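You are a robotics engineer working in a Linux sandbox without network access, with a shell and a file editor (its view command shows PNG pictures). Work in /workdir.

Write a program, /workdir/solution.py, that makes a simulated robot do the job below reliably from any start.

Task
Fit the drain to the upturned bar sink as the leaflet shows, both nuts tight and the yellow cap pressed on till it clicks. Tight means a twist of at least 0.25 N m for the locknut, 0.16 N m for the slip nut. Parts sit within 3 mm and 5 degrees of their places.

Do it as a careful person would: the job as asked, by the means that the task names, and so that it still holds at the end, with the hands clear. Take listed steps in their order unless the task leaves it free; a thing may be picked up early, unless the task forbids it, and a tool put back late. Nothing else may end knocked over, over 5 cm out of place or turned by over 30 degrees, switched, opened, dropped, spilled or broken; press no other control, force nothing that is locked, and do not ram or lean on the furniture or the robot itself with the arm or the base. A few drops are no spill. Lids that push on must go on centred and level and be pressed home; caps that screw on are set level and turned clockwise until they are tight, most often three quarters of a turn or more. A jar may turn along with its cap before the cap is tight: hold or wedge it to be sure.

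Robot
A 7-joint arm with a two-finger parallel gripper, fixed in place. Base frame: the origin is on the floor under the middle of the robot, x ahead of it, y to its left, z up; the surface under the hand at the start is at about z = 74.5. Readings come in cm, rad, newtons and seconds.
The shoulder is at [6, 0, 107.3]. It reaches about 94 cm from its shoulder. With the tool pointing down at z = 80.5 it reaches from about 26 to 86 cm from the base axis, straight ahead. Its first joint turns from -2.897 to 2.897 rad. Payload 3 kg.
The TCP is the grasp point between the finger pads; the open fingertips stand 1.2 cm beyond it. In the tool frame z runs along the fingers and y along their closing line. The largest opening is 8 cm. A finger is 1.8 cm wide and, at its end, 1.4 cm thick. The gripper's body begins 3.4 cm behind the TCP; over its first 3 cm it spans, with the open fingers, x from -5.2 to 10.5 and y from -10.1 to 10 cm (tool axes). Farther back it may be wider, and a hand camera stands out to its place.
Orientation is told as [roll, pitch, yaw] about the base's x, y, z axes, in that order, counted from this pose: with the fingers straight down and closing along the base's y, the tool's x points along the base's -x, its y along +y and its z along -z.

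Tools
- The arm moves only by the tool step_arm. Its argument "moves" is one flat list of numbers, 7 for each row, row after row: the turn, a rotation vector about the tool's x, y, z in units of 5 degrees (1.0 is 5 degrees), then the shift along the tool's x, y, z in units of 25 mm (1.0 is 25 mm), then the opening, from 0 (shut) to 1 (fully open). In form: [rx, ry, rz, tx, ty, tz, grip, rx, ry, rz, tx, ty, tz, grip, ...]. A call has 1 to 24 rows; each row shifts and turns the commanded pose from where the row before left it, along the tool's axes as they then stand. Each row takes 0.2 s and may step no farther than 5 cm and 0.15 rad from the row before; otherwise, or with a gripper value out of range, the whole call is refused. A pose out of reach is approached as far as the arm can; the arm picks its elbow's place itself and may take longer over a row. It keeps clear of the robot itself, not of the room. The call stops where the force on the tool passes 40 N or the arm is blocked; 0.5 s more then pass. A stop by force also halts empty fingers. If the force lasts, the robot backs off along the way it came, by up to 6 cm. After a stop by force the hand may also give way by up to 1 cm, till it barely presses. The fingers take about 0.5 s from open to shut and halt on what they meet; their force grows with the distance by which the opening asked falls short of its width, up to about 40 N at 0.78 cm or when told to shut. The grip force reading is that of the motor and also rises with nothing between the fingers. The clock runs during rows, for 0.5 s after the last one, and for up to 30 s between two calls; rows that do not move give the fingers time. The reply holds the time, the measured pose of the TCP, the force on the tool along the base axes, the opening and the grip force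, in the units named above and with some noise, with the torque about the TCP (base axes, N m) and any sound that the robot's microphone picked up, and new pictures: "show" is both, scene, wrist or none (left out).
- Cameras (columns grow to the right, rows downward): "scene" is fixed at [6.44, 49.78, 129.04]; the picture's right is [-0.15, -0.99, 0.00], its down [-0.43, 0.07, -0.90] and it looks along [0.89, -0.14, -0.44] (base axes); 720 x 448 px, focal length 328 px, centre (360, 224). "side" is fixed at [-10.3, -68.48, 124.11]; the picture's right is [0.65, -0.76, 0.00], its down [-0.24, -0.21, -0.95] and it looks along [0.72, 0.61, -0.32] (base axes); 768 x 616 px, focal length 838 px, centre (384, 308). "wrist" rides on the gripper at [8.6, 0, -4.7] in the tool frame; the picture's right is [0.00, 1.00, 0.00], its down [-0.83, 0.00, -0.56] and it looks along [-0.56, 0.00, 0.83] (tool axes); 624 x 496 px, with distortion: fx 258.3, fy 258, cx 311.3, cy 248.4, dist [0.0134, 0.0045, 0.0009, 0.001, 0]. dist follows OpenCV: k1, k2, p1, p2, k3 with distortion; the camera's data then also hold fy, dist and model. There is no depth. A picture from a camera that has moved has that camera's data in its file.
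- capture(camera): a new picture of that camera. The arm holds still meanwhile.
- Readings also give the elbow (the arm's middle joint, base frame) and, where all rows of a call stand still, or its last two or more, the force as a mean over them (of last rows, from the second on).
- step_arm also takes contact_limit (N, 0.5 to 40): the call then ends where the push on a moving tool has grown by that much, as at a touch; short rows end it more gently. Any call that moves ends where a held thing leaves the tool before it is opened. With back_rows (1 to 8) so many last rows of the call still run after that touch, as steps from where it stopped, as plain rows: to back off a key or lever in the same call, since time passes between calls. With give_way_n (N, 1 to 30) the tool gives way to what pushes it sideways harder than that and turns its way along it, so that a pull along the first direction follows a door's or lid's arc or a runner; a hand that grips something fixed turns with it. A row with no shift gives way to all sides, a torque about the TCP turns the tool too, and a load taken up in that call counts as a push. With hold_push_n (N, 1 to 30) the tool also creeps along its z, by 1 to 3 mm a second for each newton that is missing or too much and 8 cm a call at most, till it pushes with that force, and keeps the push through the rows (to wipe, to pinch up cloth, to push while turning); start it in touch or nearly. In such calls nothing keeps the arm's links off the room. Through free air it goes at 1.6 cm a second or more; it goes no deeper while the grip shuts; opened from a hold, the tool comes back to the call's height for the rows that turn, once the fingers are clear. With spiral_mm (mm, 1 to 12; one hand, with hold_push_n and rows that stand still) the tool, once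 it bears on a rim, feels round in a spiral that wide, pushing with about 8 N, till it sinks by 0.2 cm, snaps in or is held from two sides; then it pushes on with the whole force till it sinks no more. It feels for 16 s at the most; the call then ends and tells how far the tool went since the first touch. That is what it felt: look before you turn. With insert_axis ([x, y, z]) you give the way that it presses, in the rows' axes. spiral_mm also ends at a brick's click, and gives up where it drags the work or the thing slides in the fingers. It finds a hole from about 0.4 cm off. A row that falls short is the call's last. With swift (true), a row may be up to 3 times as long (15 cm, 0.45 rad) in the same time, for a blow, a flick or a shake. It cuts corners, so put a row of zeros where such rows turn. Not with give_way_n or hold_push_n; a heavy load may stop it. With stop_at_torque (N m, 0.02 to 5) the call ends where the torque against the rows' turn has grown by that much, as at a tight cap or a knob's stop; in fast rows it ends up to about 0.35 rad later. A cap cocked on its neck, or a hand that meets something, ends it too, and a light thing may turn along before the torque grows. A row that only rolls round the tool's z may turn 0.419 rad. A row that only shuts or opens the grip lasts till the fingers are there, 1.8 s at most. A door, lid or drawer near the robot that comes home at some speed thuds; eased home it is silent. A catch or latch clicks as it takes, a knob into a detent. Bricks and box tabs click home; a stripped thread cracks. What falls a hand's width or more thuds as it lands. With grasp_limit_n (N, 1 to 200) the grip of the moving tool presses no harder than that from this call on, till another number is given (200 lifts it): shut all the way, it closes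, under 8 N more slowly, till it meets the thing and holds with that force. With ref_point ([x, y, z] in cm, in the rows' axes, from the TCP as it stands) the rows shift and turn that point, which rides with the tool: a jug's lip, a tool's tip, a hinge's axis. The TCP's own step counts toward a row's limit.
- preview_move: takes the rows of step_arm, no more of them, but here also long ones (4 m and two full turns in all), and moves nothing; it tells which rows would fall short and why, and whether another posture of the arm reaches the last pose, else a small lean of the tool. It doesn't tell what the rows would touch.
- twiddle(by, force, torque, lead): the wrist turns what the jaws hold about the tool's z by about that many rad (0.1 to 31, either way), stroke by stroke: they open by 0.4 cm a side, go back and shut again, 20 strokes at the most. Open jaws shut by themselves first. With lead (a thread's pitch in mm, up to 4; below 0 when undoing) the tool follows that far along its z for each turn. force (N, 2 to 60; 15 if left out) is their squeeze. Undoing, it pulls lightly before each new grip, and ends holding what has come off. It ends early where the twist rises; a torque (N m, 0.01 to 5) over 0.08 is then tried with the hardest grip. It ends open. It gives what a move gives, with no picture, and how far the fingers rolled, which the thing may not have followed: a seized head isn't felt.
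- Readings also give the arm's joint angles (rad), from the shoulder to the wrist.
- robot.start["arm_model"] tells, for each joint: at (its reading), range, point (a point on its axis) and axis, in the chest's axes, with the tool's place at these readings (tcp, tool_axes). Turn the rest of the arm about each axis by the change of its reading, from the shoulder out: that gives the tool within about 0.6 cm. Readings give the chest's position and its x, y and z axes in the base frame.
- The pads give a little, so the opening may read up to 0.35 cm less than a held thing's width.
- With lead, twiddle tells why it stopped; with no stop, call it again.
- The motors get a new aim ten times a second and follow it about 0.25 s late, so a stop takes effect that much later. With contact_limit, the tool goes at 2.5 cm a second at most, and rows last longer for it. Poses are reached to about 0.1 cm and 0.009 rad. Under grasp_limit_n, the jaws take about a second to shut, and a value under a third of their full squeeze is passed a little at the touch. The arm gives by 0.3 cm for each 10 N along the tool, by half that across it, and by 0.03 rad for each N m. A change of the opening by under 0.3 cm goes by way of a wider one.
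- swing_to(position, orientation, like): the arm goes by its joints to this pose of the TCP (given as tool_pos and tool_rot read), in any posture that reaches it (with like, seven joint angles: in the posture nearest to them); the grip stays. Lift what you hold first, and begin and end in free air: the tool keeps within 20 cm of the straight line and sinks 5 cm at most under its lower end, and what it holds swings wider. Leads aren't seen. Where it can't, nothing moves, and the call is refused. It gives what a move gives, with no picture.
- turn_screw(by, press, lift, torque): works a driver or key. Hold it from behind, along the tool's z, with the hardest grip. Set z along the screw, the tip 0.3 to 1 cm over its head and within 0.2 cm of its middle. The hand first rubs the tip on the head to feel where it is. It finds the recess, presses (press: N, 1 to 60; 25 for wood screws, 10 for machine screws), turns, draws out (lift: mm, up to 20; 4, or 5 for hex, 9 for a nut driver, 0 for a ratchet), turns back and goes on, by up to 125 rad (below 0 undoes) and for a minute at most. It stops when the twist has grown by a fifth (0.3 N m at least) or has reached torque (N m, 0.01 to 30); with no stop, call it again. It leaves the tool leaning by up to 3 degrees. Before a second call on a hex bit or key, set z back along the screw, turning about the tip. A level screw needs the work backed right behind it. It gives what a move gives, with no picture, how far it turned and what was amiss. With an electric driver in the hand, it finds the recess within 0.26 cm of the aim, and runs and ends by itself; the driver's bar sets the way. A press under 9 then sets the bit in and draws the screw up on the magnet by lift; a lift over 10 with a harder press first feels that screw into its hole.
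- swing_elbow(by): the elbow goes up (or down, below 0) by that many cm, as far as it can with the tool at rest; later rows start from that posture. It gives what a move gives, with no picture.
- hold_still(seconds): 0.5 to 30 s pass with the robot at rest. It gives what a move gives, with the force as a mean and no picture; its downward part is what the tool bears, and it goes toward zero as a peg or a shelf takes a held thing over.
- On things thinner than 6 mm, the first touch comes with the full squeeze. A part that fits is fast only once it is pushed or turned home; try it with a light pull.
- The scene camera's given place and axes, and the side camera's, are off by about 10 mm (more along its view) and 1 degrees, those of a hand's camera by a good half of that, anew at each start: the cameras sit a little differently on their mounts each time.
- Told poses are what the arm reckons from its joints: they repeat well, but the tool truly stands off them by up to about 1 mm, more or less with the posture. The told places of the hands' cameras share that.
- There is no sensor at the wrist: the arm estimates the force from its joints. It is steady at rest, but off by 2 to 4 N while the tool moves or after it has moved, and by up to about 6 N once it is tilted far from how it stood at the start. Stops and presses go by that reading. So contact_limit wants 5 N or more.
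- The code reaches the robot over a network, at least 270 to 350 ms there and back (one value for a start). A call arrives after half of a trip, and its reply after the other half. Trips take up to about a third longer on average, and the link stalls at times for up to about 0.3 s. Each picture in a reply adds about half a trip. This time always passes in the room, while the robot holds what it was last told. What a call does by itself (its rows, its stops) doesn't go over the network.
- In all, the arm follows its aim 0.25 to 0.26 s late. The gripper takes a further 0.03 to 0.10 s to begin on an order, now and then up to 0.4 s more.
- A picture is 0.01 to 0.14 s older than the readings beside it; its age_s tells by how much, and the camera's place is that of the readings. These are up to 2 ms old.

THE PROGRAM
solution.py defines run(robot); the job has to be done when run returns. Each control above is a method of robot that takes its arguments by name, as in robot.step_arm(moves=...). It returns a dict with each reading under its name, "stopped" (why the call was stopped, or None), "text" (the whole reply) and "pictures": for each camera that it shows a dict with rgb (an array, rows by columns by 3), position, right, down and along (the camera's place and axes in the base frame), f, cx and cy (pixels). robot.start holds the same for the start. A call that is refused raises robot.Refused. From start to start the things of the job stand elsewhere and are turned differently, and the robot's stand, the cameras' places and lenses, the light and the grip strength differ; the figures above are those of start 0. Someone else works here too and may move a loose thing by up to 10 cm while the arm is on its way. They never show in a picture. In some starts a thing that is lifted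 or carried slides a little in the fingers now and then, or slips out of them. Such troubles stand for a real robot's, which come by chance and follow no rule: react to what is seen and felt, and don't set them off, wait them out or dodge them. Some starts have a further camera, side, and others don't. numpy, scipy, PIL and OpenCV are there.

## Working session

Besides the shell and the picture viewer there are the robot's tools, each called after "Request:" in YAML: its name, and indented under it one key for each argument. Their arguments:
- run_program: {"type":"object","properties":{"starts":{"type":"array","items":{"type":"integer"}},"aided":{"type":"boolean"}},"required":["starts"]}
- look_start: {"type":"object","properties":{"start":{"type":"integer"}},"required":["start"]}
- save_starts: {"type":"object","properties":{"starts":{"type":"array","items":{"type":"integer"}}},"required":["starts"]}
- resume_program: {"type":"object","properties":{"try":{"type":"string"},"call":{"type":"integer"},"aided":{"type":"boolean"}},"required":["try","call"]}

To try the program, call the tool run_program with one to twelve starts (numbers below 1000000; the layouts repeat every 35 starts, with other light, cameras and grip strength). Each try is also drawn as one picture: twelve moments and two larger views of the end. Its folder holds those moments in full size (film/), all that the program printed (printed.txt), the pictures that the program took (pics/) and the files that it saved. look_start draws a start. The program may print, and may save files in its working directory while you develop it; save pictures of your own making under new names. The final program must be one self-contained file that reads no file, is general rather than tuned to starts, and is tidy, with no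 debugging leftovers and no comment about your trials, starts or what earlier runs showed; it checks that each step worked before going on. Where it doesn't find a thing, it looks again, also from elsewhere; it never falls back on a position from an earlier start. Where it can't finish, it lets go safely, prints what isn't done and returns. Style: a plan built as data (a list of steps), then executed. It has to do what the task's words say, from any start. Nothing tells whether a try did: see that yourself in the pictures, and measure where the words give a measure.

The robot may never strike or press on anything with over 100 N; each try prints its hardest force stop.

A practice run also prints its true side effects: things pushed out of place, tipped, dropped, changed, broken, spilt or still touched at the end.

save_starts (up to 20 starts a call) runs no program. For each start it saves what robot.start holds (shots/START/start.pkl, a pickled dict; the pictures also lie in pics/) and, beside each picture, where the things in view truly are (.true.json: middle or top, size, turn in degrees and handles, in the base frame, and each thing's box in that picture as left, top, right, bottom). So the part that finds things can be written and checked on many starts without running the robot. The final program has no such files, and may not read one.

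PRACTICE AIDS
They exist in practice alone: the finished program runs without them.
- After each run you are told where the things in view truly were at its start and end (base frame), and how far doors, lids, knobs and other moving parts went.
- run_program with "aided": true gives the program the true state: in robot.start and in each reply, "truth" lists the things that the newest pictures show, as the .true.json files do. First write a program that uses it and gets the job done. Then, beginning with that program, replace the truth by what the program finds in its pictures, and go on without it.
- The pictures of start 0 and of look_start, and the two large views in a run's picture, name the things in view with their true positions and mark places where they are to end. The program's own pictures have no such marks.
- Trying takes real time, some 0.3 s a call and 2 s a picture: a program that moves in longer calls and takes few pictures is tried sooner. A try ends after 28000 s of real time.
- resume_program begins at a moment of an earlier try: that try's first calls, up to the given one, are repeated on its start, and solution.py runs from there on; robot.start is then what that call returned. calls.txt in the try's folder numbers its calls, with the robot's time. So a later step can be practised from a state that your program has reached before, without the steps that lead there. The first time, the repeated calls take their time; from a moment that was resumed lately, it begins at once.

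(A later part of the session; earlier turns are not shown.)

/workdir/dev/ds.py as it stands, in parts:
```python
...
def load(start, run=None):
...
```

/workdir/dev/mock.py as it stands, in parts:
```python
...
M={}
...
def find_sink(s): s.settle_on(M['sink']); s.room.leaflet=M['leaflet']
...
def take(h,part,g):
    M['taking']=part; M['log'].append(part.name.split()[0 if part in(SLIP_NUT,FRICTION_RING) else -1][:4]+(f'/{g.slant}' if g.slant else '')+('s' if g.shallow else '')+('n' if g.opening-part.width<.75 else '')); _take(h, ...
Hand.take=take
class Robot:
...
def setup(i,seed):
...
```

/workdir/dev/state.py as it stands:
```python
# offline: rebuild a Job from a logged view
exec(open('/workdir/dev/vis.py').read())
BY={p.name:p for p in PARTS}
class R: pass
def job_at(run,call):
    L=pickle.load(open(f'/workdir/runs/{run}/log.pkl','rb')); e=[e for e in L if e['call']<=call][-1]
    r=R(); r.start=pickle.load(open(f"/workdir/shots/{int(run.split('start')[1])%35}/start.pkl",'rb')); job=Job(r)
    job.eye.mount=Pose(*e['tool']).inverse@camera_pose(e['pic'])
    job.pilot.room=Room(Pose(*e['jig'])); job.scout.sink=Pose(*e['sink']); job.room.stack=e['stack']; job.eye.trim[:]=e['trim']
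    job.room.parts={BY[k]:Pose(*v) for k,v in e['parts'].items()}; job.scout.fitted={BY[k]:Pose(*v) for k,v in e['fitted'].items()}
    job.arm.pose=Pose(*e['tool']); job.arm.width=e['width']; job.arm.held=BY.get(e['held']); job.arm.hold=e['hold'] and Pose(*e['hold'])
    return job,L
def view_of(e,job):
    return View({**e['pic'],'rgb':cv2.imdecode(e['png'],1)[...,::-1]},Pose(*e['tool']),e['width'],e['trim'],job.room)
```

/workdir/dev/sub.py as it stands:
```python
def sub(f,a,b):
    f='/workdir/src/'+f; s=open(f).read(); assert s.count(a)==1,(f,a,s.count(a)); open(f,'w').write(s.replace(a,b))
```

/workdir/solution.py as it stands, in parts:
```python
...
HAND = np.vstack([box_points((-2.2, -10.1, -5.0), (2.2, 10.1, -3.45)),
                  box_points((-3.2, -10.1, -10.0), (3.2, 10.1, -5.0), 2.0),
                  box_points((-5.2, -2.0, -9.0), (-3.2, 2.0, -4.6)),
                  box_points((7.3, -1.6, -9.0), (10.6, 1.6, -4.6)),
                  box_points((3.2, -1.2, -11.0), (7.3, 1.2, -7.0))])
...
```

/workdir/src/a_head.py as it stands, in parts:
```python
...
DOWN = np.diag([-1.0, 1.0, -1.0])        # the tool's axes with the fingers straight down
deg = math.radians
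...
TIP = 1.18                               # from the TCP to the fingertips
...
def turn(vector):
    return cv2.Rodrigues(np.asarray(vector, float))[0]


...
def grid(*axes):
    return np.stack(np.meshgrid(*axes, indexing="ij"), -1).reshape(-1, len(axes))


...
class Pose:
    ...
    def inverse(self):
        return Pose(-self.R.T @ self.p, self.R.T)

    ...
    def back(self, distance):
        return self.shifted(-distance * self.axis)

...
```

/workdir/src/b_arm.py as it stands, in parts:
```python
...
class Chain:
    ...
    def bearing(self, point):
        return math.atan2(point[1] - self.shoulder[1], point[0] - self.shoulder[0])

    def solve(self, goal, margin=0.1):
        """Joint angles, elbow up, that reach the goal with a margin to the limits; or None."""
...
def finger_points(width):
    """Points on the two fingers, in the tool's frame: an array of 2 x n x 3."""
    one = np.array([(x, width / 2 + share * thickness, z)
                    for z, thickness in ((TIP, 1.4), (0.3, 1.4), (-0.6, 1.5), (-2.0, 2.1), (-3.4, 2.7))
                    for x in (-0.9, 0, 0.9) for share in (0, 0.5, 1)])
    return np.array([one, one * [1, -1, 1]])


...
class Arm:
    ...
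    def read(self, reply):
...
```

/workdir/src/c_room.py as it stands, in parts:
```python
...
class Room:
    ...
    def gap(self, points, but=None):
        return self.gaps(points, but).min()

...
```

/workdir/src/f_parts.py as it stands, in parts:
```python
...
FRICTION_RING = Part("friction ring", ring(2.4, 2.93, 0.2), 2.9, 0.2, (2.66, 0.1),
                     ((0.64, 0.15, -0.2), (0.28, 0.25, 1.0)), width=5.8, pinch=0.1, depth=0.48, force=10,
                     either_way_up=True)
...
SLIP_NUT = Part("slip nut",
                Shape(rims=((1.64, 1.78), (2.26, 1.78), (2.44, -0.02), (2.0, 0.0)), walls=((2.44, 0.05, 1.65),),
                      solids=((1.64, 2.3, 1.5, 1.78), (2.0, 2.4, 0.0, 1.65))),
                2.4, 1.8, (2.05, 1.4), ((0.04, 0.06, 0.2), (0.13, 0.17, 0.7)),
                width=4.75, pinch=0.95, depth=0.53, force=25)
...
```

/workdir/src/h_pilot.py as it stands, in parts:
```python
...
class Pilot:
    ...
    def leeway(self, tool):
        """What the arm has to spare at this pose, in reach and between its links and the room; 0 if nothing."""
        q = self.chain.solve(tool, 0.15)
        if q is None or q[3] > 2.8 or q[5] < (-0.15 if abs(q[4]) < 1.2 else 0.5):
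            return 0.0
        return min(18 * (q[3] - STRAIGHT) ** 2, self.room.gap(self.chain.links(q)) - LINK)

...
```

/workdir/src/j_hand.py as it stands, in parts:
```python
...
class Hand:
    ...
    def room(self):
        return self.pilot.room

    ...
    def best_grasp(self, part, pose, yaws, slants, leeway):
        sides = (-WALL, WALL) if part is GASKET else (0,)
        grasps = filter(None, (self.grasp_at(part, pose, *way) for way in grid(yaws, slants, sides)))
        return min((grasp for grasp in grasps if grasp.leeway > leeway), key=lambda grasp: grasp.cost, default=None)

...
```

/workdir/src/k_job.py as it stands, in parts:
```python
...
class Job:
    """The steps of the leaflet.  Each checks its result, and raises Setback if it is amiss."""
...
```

```bash
cd /workdir; sed -i "s/f'\/{g.slant}'/f'\/{g.slant:.0f}'/" dev/mock.py; dev/mk $(seq 0 34)
```

```text
0  . | 448s pics 59 noik 0 cpu 12
1  cap/42 laid [ -2. -20.] t0 gasks gask fric lock wash tail/96 laid [-18. -28.] t12 tail slip cap | 531s pics 67 noik 0 cpu 21
2  slip/12n laid [ -8. -22.] t0 . | 477s pics 63 noik 0 cpu 13
3  slip/60 laid [-18. -16.] t12 . | 478s pics 63 noik 0 cpu 13
4  slip/24 laid [ -2. -20.] t0 gasks gask frics lock wash tail slip cap | 472s pics 63 noik 0 cpu 12
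5  cap/12 laid [ -2. -26.] t0 . | 486s pics 63 noik 0 cpu 13
6  slip/42 laid [-20. -28.] t0 gasks gask fric lock wash/12 laid [-20. -14.] t0 wash tail slip cap | 505s pics 67 noik 0 cpu 16
7  gasks gask fric lock wash/12 laid [-10. -18.] t0 wash tail/12 laid [-20. -10.] t0 tail slip cap | 483s pics 67 noik 0 cpu 14
8  cap/-12 laid [ -8. -20.] t0 gasks gask fric lock wash tail/36 laid [-18. -28.] t0 tail [Setback (put the slip nut on): the slip nut lies where the hand cannot take] FAIL | 404s pics 60 noik 0 cpu 41
9  cap/12 laid [ -8. -18.] t0 . | 489s pics 63 noik 0 cpu 14
10  . | 429s pics 59 noik 0 cpu 13
11  slip/-12 laid [-20.  10.] t0 . | 455s pics 63 noik 0 cpu 17
12  gasks gask fric lock wash/12 laid [-18. -20.] t0 wash tail slip cap | 473s pics 63 noik 0 cpu 14
13  gasks gask fric lock wash/12 laid [-18. -22.] t0 wash tail slip cap | 456s pics 63 noik 0 cpu 13
14  cap/12 laid [ -0. -22.] t0 . | 458s pics 63 noik 0 cpu 13
15  . | 430s pics 59 noik 0 cpu 12
16  cap/12 laid [ -0. -26.] t0 gasks gask fric/42s laid [-18.  20.] t12 frics lock wash tail slip cap | 483s pics 67 noik 2 cpu 17
17  . | 437s pics 59 noik 0 cpu 13
18  slip/12 laid [-18. -16.] t0 cap/12 laid [  6. -20.] t0 gasks gask fric lock/12 laid [-4. 26.] t0 lock wash tail slip cap | 517s pics 71 noik 0 cpu 20
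19  tail laid [-18. -28.] t0 slip/12 laid [  2. -26.] t0 gasks gask fric lock wash/-12 laid [-20.  -4.] t0 wash tail slip cap | 582s pics 73 noik 0 cpu 26
20  cap/60n laid [ -4. -20.] t12 gasks gask fric lock/12 laid [-20.  28.] t0 lock wash tail slip cap | 505s pics 67 noik 0 cpu 15
21  . | 446s pics 59 noik 0 cpu 12
22  cap/-24 laid [ -4. -26.] t0 . | 468s pics 63 noik 0 cpu 19
23  cap laid [  2. -20.] t0 . | 488s pics 63 noik 0 cpu 14
24  cap/24 laid [ -2. -26.] t0 gasks gask fric lock wash/-12 laid [-18. -16.] t0 wash tail slip cap | 516s pics 67 noik 0 cpu 16
25  cap/-12 laid [ -0. -18.] t0 gasks gask fric lock wash/-12 laid [-20.  -4.] t0 wash tail slip cap | 511s pics 67 noik 0 cpu 21
26  . | 451s pics 59 noik 0 cpu 13
27  slip laid [ -8. -20.] t0 . | 473s pics 63 noik 0 cpu 15
28  . | 471s pics 59 noik 0 cpu 14
29  cap/12 laid [-18. -16.] t0 . | 469s pics 63 noik 0 cpu 14
30  slip/12 laid [ -8. -20.] t0 cap/-12 laid [-20.  -8.] t0 gasks gask fric lock wash/24 laid [-18. -28.] t0 wash tail/72 laid [-18. -26.] t0 tail slip cap | 581s pics 75 noik 0 cpu 21
31  gasks gask fric lock wash/12 laid [-20.  14.] t0 wash tail/60 laid [-18. -16.] t0 tail slip cap | 530s pics 67 noik 0 cpu 15
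32  . | 438s pics 59 noik 0 cpu 12
33  gasks gask fric lock wash tail/12 laid [ -2. -22.] t0 tail slip cap | 458s pics 63 noik 0 cpu 14
34  . | 434s pics 59 noik 0 cpu 12
```

```bash
cd /workdir; cat > /tmp/t8.py <<'EOF'
__name__='x'; exec(open('/workdir/dev/mock.py').read())
print=builtins.print
i,part=8,SLIP_NUT
setup(i,0); job=Job(Robot(pickle.load(open(f'/workdir/shots/{i}/start.pkl','rb')))); find_sink(job.scout); job.room.parts={}
pose=M['true'][part]; ch=job.arm.chain; room=job.room; ahead=ch.bearing(pose.p)
print({p.name:room.jig.inverse(x.p).round(1).tolist() for p,x in M['true'].items()})
for mode in ('pinch','hook'):
  out=[]
  for heading,slant,roll in grid(range(-20,71,5),range(10,71,5),range(-90,91,10)):
    R=turn(Z*(ahead+math.pi+deg(heading)))@DOWN@turn(Y*deg(slant))@turn(Z*deg(roll))
    if mode=='pinch' and abs(R[2,1])>0.4: continue
    for side in ((-1.2,0,1.2) if mode=='pinch' else (-4.7,4.7,0)):
        tool=Pose(pose(Z*(1.3 if mode=='pinch' else 1.5))+R[:,1]*side,R).back(TIP+(0.1 if mode=='pinch' else 0))
        b=min(room.gap(tool(HAND)),room.gap(tool(finger_points(8 if side or mode=='pinch' else 0).reshape(-1,3)))+.5)
        if b<0.3: continue
        l=job.pilot.leeway(tool)
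        if l>0: out.append((min(l,2*b),heading,slant,roll,side,b,l,math.degrees(math.asin(R[2,1]))))
  print(mode,len(out)); [print('  ',np.round(o,2).tolist()) for o in sorted(out)[::-1][:6]]
setup(16,0); job=Job(Robot(pickle.load(open(f'/workdir/shots/16/start.pkl','rb')))); find_sink(job.scout); job.room.parts={}
part=FRICTION_RING; pose=M['true'][part]
for slant in (0,6,12,-12,18,24,-24,30,36):
    g=job.hand.best_grasp(part,pose,range(0,360,15),[slant],0)
    print(slant,g and (round(g.leeway,1),round(g.cost,1),g.shallow,job.arm.chain.solve(g.tool).round(2)))
EOF
python3 /tmp/t8.py
```

```text
{'friction ring': [2.0, 19.0, 76.5], 'flanged washer': [0.5, -29.3, 75.7], 'yellow cap': [-2.3, -15.7, 75.7], 'rubber gasket': [-7.5, 19.0, 76.4], 'slip nut': [13.3, -16.5, 75.7], 'locknut': [-2.4, 30.2, 75.7], 'tailpiece': [12.3, -28.9, 75.7]}
pinch 2
   [0.09, 15.0, 25.0, 40.0, -1.2, 0.46, 0.09, -15.76]
   [0.08, -5.0, 20.0, 30.0, 1.2, 0.5, 0.08, -9.85]
hook 135
   [1.82, -20.0, 20.0, 10.0, 4.7, 0.91, 1.88, -3.4]
   [1.65, 20.0, 30.0, 50.0, 0.0, 0.93, 1.65, -22.52]
   [1.55, 25.0, 30.0, 50.0, 0.0, 0.86, 1.55, -22.52]
   [1.37, -15.0, 20.0, 10.0, 4.7, 0.68, 2.04, -3.4]
   [1.33, 25.0, 45.0, 80.0, -4.7, 0.74, 1.33, -44.14]
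   [1.25, -20.0, 15.0, 20.0, 4.7, 0.89, 1.25, -5.08]
0 None
6 None
12 (np.float64(0.1), np.float64(25.5), np.False_, array([1.28, 1.41, 0.  , 0.55, 0.22, 1.14, 1.71]))
-12 None
18 None
24 (np.float64(0.8), np.float64(2.2), np.False_, array([ 1.4 ,  1.35, -0.  ,  0.68, -0.47,  1.08, -1.52]))
-24 (np.float64(0.8), np.float64(1.9), np.False_, array([ 1.4 ,  1.35, -0.  ,  0.68, -0.47,  1.08,  1.62]))
30 (np.float64(0.9), np.float64(1.3), np.False_, array([ 1.42,  1.36, -0.  ,  0.69, -0.59,  1.09, -1.44]))
36 (np.float64(0.9), np.float64(1.3), np.False_, array([ 1.44,  1.37, -0.  ,  0.68, -0.71,  1.11, -1.37]))
```

```bash
cd /workdir/dev; python3 - <<'EOF'
from sub import sub
sub('h_pilot.py','min(18 * (q[3] - STRAIGHT) ** 2,','min(30 * (q[3] - STRAIGHT) ** 2,')
EOF
cd ..; dev/mk 16 3 6 20 30 18 1 2; dev/build; python3 -c "import ast;ast.parse(open('solution.py').read())"
```

```text
1  cap/36 laid [ -2. -20.] t0 gasks gask fric lock wash tail/-60 laid [-18. -28.] t12 tail slip cap | 520s pics 67 noik 2 cpu 14
2  slip/12n laid [ -8. -22.] t0 . | 485s pics 63 noik 0 cpu 12
3  slip/60 laid [-18. -16.] t12 . | 490s pics 63 noik 0 cpu 12
6  slip/42 laid [-20. -28.] t0 gasks gask fric lock wash/12 laid [-20. -14.] t0 wash tail slip cap | 509s pics 67 noik 0 cpu 14
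16  cap/12 laid [ -0. -26.] t0 gasks gask fric/24 laid [-18.  20.] t0 frics lock wash tail slip cap | 482s pics 67 noik 2 cpu 11
18  slip/12 laid [-18. -16.] t0 cap/12 laid [  6. -20.] t0 gasks gask fric lock/12 laid [-4. 26.] t0 lock wash tail slip cap | 528s pics 71 noik 0 cpu 16
20  cap/60n laid [ -4. -20.] t12 gasks gask fric lock/12 laid [-20.  28.] t0 lock wash tail slip cap | 504s pics 67 noik 0 cpu 12
30  slip/12 laid [ -8. -20.] t0 cap/-12 laid [-20.  -8.] t0 gasks gask fric lock wash/24 laid [-18. -28.] t0 wash tail/72 laid [-18. -26.] t0 tail slip cap | 580s pics 75 noik 0 cpu 18
1852 solution.py
```

Request:
run_program:
  starts: [41,48,55,65,53,51,44,47]
  aided: true

```text
start 41: the program ran to its end; ended at 1110 s after 489 calls; force stops 0; side effects: none; picture: runs/033_start41/film.png
truly, at the start (base frame, cm): rubber gasket middle [37.1, 61.2, 76.6], turned -45.0 degrees; friction ring middle [43.8, 67.9, 76.6], turned -45.0 degrees; flanged washer middle [56.9, 32.1, 76.0], turned -114.0 degrees; tailpiece middle [62.3, 28.6, 79.9], turned 148.0 degrees; locknut middle [26.8, 44.1, 75.0], turned -113.0 degrees; slip nut middle [86.8, 37.0, 76.0], turned 38.0 degrees; test cap middle [78.6, 27.2, 75.3], turned 122.0 degrees
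truly, at the end (base frame, cm): rubber gasket middle [56.0, 53.1, 86.6], turned -47.0 degrees; friction ring middle [55.9, 53.1, 86.9], turned -47.0 degrees; flanged washer middle [55.9, 53.2, 90.5], turned 179.0 degrees; tailpiece middle [55.9, 53.2, 94.4], turned -154.0 degrees; locknut middle [55.9, 53.1, 87.5], turned -116.0 degrees; slip nut middle [55.9, 53.1, 89.9], turned 102.0 degrees; test cap middle [55.9, 53.2, 98.2], turned 122.0 degrees; bar sink middle [55.9, 53.1, 82.9], turned -48.0 degrees
truly, parts that move: blue mailer front wall turns from 90 (shut) to 0 (open) degrees: 0 at the start, 0 to 0 on the way, 0 at the end
Setback (put the locknut on): the part slipped out of the fingers

start 48: the program ran to its end; ended at 988 s after 418 calls; force stops 0; side effects: none; picture: runs/033_start48/film.png
truly, at the start (base frame, cm): rubber gasket middle [59.5, 17.0, 76.6], turned -90.0 degrees; friction ring middle [69.0, 17.0, 76.6], turned -90.0 degrees; flanged washer middle [52.0, -24.4, 75.7], turned 81.0 degrees; tailpiece middle [61.2, -28.4, 79.9], turned -23.0 degrees; locknut middle [69.3, 28.4, 76.2], turned 65.0 degrees; slip nut middle [75.3, -21.5, 76.6], turned -167.0 degrees; test cap middle [70.0, -35.5, 75.3], turned -168.0 degrees
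truly, at the end (base frame, cm): rubber gasket middle [67.0, -1.9, 86.6], turned -90.0 degrees; friction ring middle [67.1, -2.0, 86.9], turned -93.0 degrees; flanged washer middle [67.0, -2.0, 90.5], turned 76.0 degrees; tailpiece middle [67.0, -2.0, 94.4], turned -22.0 degrees; locknut middle [67.1, -2.0, 87.5], turned 50.0 degrees; slip nut middle [67.1, -2.0, 89.9], turned -168.0 degrees; test cap middle [67.1, -2.0, 98.3], turned -168.0 degrees; bar sink middle [67.1, -2.0, 82.9], turned -93.0 degrees; sink jig board middle [67.1, -2.0, 75.7], turned -90.0 degrees

start 55: the program ran to its end; ended at 1101 s after 468 calls; force stops 0; side effects: none; picture: runs/033_start55/film.png
truly, at the start (base frame, cm): rubber gasket middle [33.6, 64.7, 76.6], turned -45.0 degrees; friction ring middle [40.3, 71.4, 76.6], turned -45.0 degrees; flanged washer middle [70.4, 28.9, 75.7], turned -124.0 degrees; tailpiece middle [33.3, 49.4, 78.7], turned 29.0 degrees; locknut middle [24.6, 75.3, 75.8], turned 57.0 degrees; slip nut middle [55.4, 31.3, 76.0], turned -20.0 degrees; test cap middle [82.9, 43.7, 76.2], turned 67.0 degrees
truly, at the end (base frame, cm): rubber gasket middle [52.4, 56.6, 86.6], turned -48.0 degrees; friction ring middle [52.5, 56.6, 86.9], turned -49.0 degrees; flanged washer middle [52.4, 56.6, 90.5], turned -114.0 degrees; tailpiece middle [52.4, 56.6, 94.4], turned 29.0 degrees; locknut middle [52.4, 56.6, 87.5], turned 47.0 degrees; slip nut middle [52.4, 56.6, 89.9], turned -17.0 degrees; test cap middle [52.4, 56.6, 98.3], turned 128.0 degrees; bar sink middle [52.4, 56.6, 82.9], turned -48.0 degrees

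start 65: the program ran to its end; ended at 1166 s after 499 calls; force stops 0; side effects: none; picture: runs/033_start65/film.png
truly, at the start (base frame, cm): rubber gasket middle [44.2, 54.1, 76.6], turned -45.0 degrees; friction ring middle [50.9, 60.8, 76.6], turned -45.0 degrees; flanged washer middle [80.4, 18.9, 76.0], turned -137.0 degrees; tailpiece middle [86.4, 41.3, 79.9], turned 101.0 degrees; locknut middle [33.6, 55.9, 76.2], turned 74.0 degrees; slip nut middle [80.5, 33.7, 76.6], turned -113.0 degrees; test cap middle [56.6, 29.1, 75.3], turned -22.0 degrees
truly, at the end (base frame, cm): rubber gasket middle [62.7, 46.1, 86.6], turned -45.0 degrees; friction ring middle [62.8, 46.0, 86.9], turned -50.0 degrees; flanged washer middle [62.8, 46.1, 90.5], turned -136.0 degrees; tailpiece middle [62.8, 46.1, 94.4], turned 130.0 degrees; locknut middle [62.8, 46.1, 87.5], turned 64.0 degrees; slip nut middle [62.8, 46.1, 89.9], turned -114.0 degrees; test cap middle [62.8, 46.1, 98.2], turned -21.0 degrees; bar sink middle [62.8, 46.1, 82.9], turned -48.0 degrees
truly, parts that move: blue mailer right front ear turns from 90 (shut) to 0 (open) degrees: -0 at the start, -0 to -0 on the way, -0 at the end; blue mailer front wall turns from 90 (shut) to 0 (open) degrees: 0 at the start, 0 to 0 on the way, 0 at the end; blue mailer left front ear turns from 90 (shut) to 0 (open) degrees: -0 at the start, -0 to -0 on the way, -0 at the end

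start 53: the program ran to its end; ended at 1089 s after 460 calls; force stops 0; side effects: none; picture: runs/033_start53/film.png
truly, at the start (base frame, cm): rubber gasket middle [33.6, 57.6, 76.6], turned -45.0 degrees; friction ring middle [40.3, 64.3, 76.6], turned -45.0 degrees; flanged washer middle [57.7, 15.2, 75.1], turned 168.0 degrees; tailpiece middle [64.1, 30.0, 79.9], turned -135.0 degrees; locknut middle [46.0, 71.6, 76.2], turned 96.0 degrees; slip nut middle [56.3, 24.9, 76.2], turned 0.0 degrees; test cap middle [73.9, 43.3, 76.5], turned 117.0 degrees
truly, at the end (base frame, cm): rubber gasket middle [52.4, 49.5, 86.6], turned -48.0 degrees; friction ring middle [52.4, 49.5, 86.9], turned -48.0 degrees; flanged washer middle [52.3, 49.5, 90.5], turned 168.0 degrees; tailpiece middle [52.4, 49.5, 94.4], turned -118.0 degrees; locknut middle [52.3, 49.5, 87.5], turned 80.0 degrees; slip nut middle [52.3, 49.5, 89.9], turned -5.0 degrees; test cap middle [52.4, 49.5, 98.2], turned 117.0 degrees; bar sink middle [52.3, 49.5, 82.9], turned -48.0 degrees

start 51: the program ran to its end; ended at 1108 s after 476 calls; force stops 1, the hardest at 40 N; side effects: none; picture: runs/033_start51/film.png
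truly, at the start (base frame, cm): rubber gasket middle [19.4, 71.8, 76.6], turned -45.0 degrees; friction ring middle [26.2, 78.5, 76.6], turned -45.0 degrees; flanged washer middle [44.2, 39.8, 76.3], turned 66.0 degrees; tailpiece middle [48.9, 51.8, 79.9], turned -134.0 degrees; locknut middle [13.1, 52.9, 75.0], turned -60.0 degrees; slip nut middle [32.8, 44.1, 75.4], turned -64.0 degrees; test cap middle [67.5, 48.2, 76.3], turned -143.0 degrees
truly, at the end (base frame, cm): rubber gasket middle [38.2, 63.5, 86.6], turned -50.0 degrees; friction ring middle [38.2, 63.7, 86.9], turned -46.0 degrees; flanged washer middle [38.2, 63.7, 90.5], turned 67.0 degrees; tailpiece middle [38.2, 63.7, 94.4], turned -120.0 degrees; locknut middle [38.2, 63.7, 87.5], turned -71.0 degrees; slip nut middle [38.2, 63.7, 89.9], turned -65.0 degrees; test cap middle [38.2, 63.7, 98.2], turned -130.0 degrees; bar sink middle [38.2, 63.7, 82.9], turned -48.0 degrees
Setback (put the friction ring on): the arm was stopped: stopped in row 1: the force on the tool passed its limit at 40 N (the readings are from after the stop); the commanded pose is now the measured one

start 44: the program ran to its end; ended at 1006 s after 426 calls; force stops 0; side effects: none; picture: runs/033_start44/film.png
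truly, at the start (base frame, cm): rubber gasket middle [37.1, 54.1, 76.6], turned -45.0 degrees; friction ring middle [43.8, 60.8, 76.6], turned -45.0 degrees; flanged washer middle [60.5, 15.8, 75.1], turned -38.0 degrees; tailpiece middle [72.5, 24.9, 79.9], turned 48.0 degrees; locknut middle [35.1, 69.3, 76.2], turned 180.0 degrees; slip nut middle [73.3, 13.7, 75.4], turned 160.0 degrees; test cap middle [78.2, 39.3, 76.5], turned -96.0 degrees
truly, at the end (base frame, cm): rubber gasket middle [56.0, 46.0, 86.6], turned -48.0 degrees; friction ring middle [56.0, 45.9, 86.9], turned -49.0 degrees; flanged washer middle [55.9, 46.0, 90.5], turned -38.0 degrees; tailpiece middle [56.0, 46.0, 94.4], turned 47.0 degrees; locknut middle [55.9, 45.9, 87.5], turned 170.0 degrees; slip nut middle [55.9, 45.9, 89.9], turned 159.0 degrees; test cap middle [56.0, 46.0, 98.2], turned 53.0 degrees; bar sink middle [55.9, 45.9, 82.9], turned -48.0 degrees
truly, parts that move: blue mailer right front ear turns from 90 (shut) to 0 (open) degrees: -0 at the start, -0 to -0 on the way, -0 at the end

start 47: the program ran to its end; ended at 1023 s after 448 calls; force stops 0; side effects: none; picture: runs/033_start47/film.png
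truly, at the start (base frame, cm): rubber gasket middle [59.5, 12.0, 76.6], turned -90.0 degrees; friction ring middle [69.0, 12.0, 76.6], turned -90.0 degrees; flanged washer middle [52.8, -23.9, 75.9], turned -100.0 degrees; tailpiece middle [73.8, -25.4, 79.9], turned -111.0 degrees; locknut middle [63.6, 29.6, 75.0], turned 70.0 degrees; slip nut middle [49.4, -14.4, 75.4], turned 146.0 degrees; test cap middle [53.4, -37.2, 76.1], turned 86.0 degrees; bar sink middle [67.0, -7.0, 82.9], turned -90.0 degrees
truly, at the end (base frame, cm): rubber gasket middle [66.9, -7.1, 86.6], turned -83.0 degrees; friction ring middle [66.8, -7.1, 86.9], turned -93.0 degrees; flanged washer middle [66.9, -7.1, 90.5], turned -59.0 degrees; tailpiece middle [67.0, -7.1, 94.4], turned -110.0 degrees; locknut middle [66.9, -7.1, 87.5], turned 65.0 degrees; slip nut middle [66.9, -7.1, 89.9], turned 146.0 degrees; test cap middle [67.0, -7.1, 98.2], turned 86.0 degrees; bar sink middle [66.9, -7.1, 82.9], turned -93.0 degrees; sink jig board middle [66.9, -7.1, 75.7], turned -90.0 degrees
Setback (put the rubber gasket on): the part slipped out of the fingers
```

```bash
cd /workdir; dev/brief runs/033_start*; grep -c LINKGAP runs/033*/out.txt; grep -h LINKGAP runs/033*/out.txt | sort -k3 -n | head -8; W=170 dev/sec 033_start51 "Done: have the gasket" "Done: put the friction" all
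```

```text
033_start41 fin.sink:16 fin.part:12 hav.slip:21 put.rubb:52 put.fric:25 put.lock:48(lock !the_part_slipped_out_of_the_ lock) tig.lock:23 put.flan:82(tail wash/24 wash) sta.tail:30 put.slip:32 tig.slip:100 put.cap:28 pre.clic:19 tak.clea:1 END sim 1110 s, cpu 109 s, pics 84
033_start44 fin.sink:16 fin.part:12 hav.cap:25 put.rubb:50 put.fric:34 put.lock:31 tig.lock:23 put.flan:31 sta.tail:30 put.slip:30 tig.slip:88 put.cap:33 pre.clic:22 tak.clea:1 END sim 1006 s, cpu 93 s, pics 71
033_start47 fin.sink:16 fin.part:13 put.rubb:68(gask/0.0s !the_part_slipped_out_of_the_ ? gask/0.0) hav.gask:17 put.fric:34 put.lock:29 tig.lock:23 put.flan:58(wash/12 wash) sta.tail:28 put.slip:32 tig.slip:84 put.cap:30 pre.clic:15 tak.clea:1 END sim 1022 s, cpu 103 s, pics 78
033_start48 fin.sink:18 fin.part:13 put.rubb:48 put.fric:30 put.lock:32 tig.lock:24 put.flan:56(wash/12 wash) sta.tail:28 put.slip:34 tig.slip:88 put.cap:30 pre.clic:16 tak.clea:1 END sim 988 s, cpu 109 s, pics 72
033_start51 fin.sink:16 fin.part:12 hav.cap:26 put.rubb:48 hav.gask:17 put.fric:73(ring/24 rings !the_arm_was_stopped:_stopped rings) put.lock:29 tig.lock:23 put.flan:27 sta.tail:33 put.slip:28 tig.slip:91 put.cap:31 pre.clic:21 tak.clea:1 END sim 1107 s, cpu 98 s, pics 81
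033_start53 fin.sink:16 fin.part:12 hav.slip:25 hav.cap:25 put.rubb:53 put.fric:32 put.lock:54(lock/24 lock) tig.lock:23 put.flan:28 sta.tail:33 put.slip:29 tig.slip:83 put.cap:27 pre.clic:19 tak.clea:1 END sim 1089 s, cpu 99 s, pics 79
033_start55 fin.sink:16 fin.part:12 hav.cap:22 put.rubb:52 put.fric:33 put.lock:57(lock/12 lock) tig.lock:23 put.flan:38(? wash) sta.tail:26 put.slip:35 tig.slip:107 put.cap:31 pre.clic:15 tak.clea:1 END sim 1101 s, cpu 95 s, pics 78
033_start65 fin.sink:16 fin.part:12 hav.slip:23 hav.cap:25 put.rubb:52 put.fric:28 put.lock:29 tig.lock:23 put.flan:56(wash/24 wash) sta.tail:54(tail/72 tail) put.slip:30 tig.slip:100 put.cap:29 pre.clic:21 tak.clea:1 END sim 1166 s, cpu 106 s, pics 83
runs/033_start41/out.txt:4
runs/033_start44/out.txt:0
runs/033_start47/out.txt:0
runs/033_start48/out.txt:0
runs/033_start51/out.txt:0
runs/033_start53/out.txt:0
runs/033_start55/out.txt:0
runs/033_start65/out.txt:0
[37]   LINKGAP 6.0 [0.25, 1.51, 0.44, 0.64, -0.57, 0.44, -2.64]
[38]   LINKGAP 6.0 [0.25, 1.51, 0.44, 0.64, -0.57, 0.44, -2.64]
[39]   LINKGAP 6.4 [0.24, 1.48, 0.43, 0.69, -0.58, 0.43, -2.62]
[36]   LINKGAP 6.5 [0.18, 1.33, 0.4, 0.94, -0.61, 0.35, -2.54]
[119] ## Done: have the gasket lie flat
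[123] inspect friction ring q 0.87 [26.09, 78.51, 76.55] tilt 0.4 ERR [-0.11, 0.01, -0.05] truetilt 0
[123] take friction ring [25.81, 78.51, 77.19] slant 24 shallow False open 8.0 tooltilt 24
[125]   . [23.76, 78.44, 81.78] F [-1.3, -0.6, -0.8] Tz -0.02 w 8.0
[131] recheck q 0.87 [25.82, 78.52, 77.18]
[133]   . [25.77, 78.5, 77.24] F [-2.7, -0.7, -0.7] Tz 0.03 w 5.78
[137] hold q 0.85 [0.07, 0.05, 0.92] [0.4, 0.0, -0.91] [11.16, 65.19, 78.45] tilt 0.3 ERR [-0.04, -0.01, -0.05] truetilt 0
[139] let go friction ring foot [11.29, 65.1, 75.17]
[140]   . [10.83, 65.15, 75.99] F [-5.3, -1.6, -1.3] Tz -0.02 w 7.58
[143]   . [8.89, 65.18, 80.34] F [-1.9, 1.7, -0.3] Tz -0.28 w 7.98
[147] inspect friction ring q 0.95 [11.17, 65.22, 74.56] tilt 0.0 ERR [-0.03, 0.02, -0.04] truetilt 0
[147] take friction ring [11.17, 65.22, 75.66] slant 0 shallow True open 8.0 tooltilt 0
[149]   . [11.16, 65.17, 80.71] F [-0.5, 0.3, 0.3] Tz -0.16 w 7.98
[155] recheck q 0.82 [11.16, 65.24, 75.64]
[157]   . [11.12, 65.34, 75.7] F [-2.3, -0.6, -0.6] Tz -0.08 w 6.99 row 1: the force on the tool passed its limit at 40 N (the readings are from after the stop); the c
[157] ## Setback (put the friction ring on): the arm was stopped: row 1: the force on the tool passed its limit at 40 N (the readings are from after the stop); 
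[161]   . [11.11, 65.37, 79.71] F [-2.5, 0.3, -2.6] Tz -0.18 w 8.0
[165] inspect friction ring q 0.94 [11.1, 65.42, 74.55] tilt 0.0 ERR [-0.1, 0.02, -0.05] truetilt 0
[165] take friction ring [11.1, 65.42, 75.65] slant 0 shallow True open 8.0 tooltilt 0
[167]   . [11.1, 65.43, 80.71] F [-1.5, -0.5, -0.9] Tz -0.01 w 8.0
[173] recheck q 0.82 [11.12, 65.41, 75.63]
[174]   . [11.08, 65.39, 75.75] F [-4.5, 0.0, 0.7] Tz 0.01 w 8.0 TOUCH
[175]   . [11.12, 65.38, 75.75] F [-2.0, 1.2, -0.7] Tz -0.13 w 5.69
[179] hold q 0.88 [0.05, 0.05, 1.29] [-0.0, 0.0, -1.0] [37.98, 63.7, 93.29] tilt 0.5 ERR [-0.12, -0.0, -0.11] truetilt 0
[179] aim q 0.83 [38.13, 63.69, 90.1]
[184] let go friction ring foot [38.14, 63.69, 86.74]
[185]   . [38.07, 63.73, 87.87] F [-1.8, 0.6, -0.7] Tz -0.02 w 7.5
[188]   . [38.11, 63.74, 93.92] F [-3.1, 0.7, -0.6] Tz -0.21 w 7.98
[192] inspect friction ring q 0.74 [38.13, 63.7, 86.84] tilt 1.0 ERR [-0.07, -0.0, -0.06] truetilt 0
[192] ## Done: put the friction ring on
```

View /workdir/runs/033_start51/film.png

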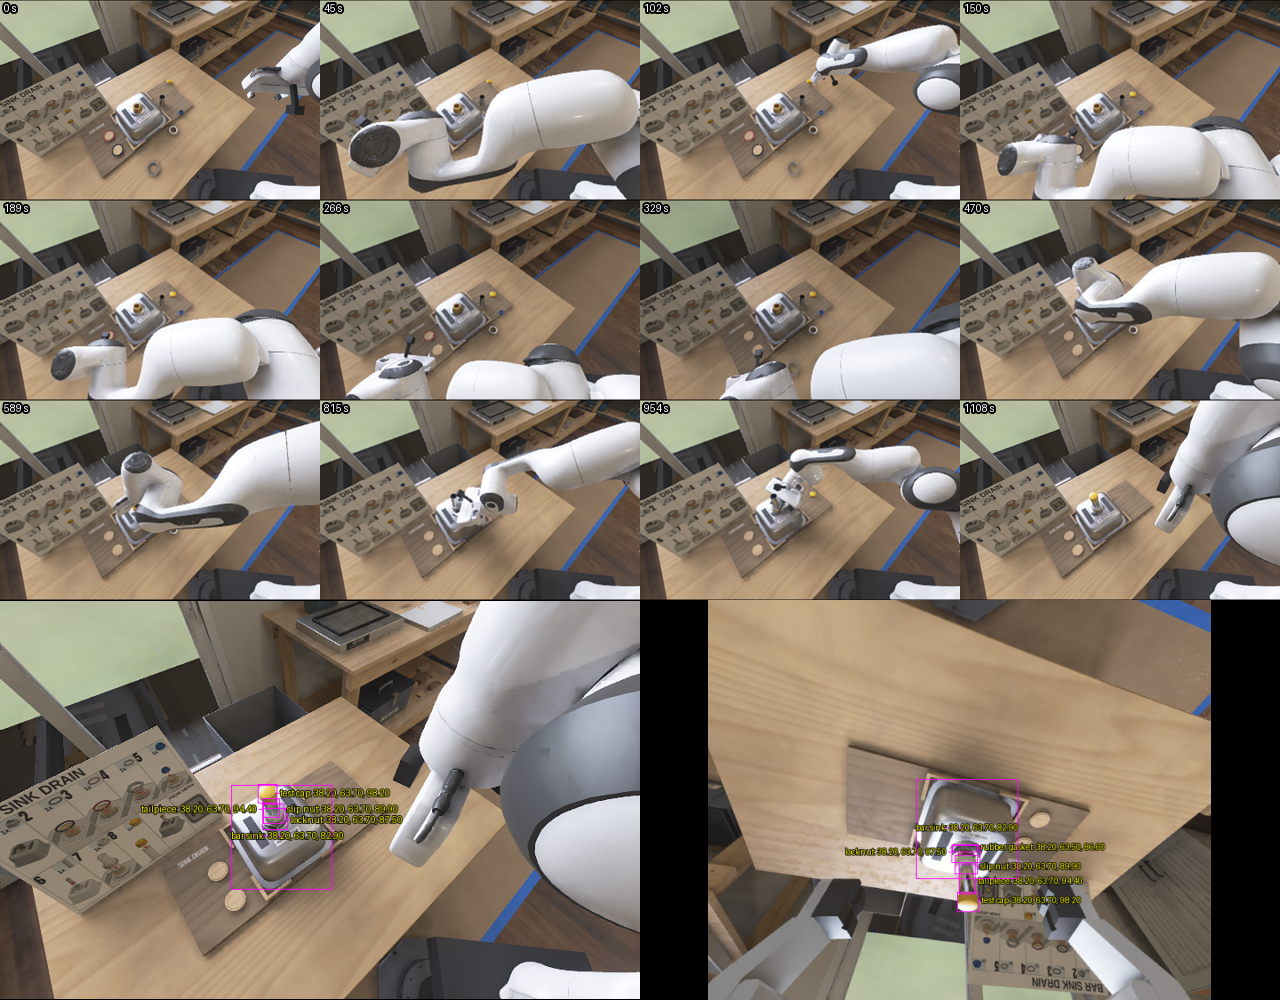

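```bash
cd /workdir; ls; wc -l src/*.py dev/harness.py solution.py; ls runs | tail -20
```

```text
dev
pics
runs
shots
solution.py
src
start0
   118 src/a_head.py
   156 src/b_arm.py
    90 src/c_room.py
    98 src/d_view.py
   142 src/e_shape.py
   110 src/f_parts.py
   194 src/g_find.py
   131 src/h_pilot.py
   149 src/i_scout.py
   235 src/j_hand.py
   337 src/k_job.py
    92 dev/harness.py
  1852 solution.py
  3704 total
032_start0
032_start1
032_start12
032_start13
032_start16
032_start20
032_start3
032_start31
032_start4
032_start5
032_start6
032_start9
033_start41
033_start44
033_start47
033_start48
033_start51
033_start53
033_start55
033_start65
```

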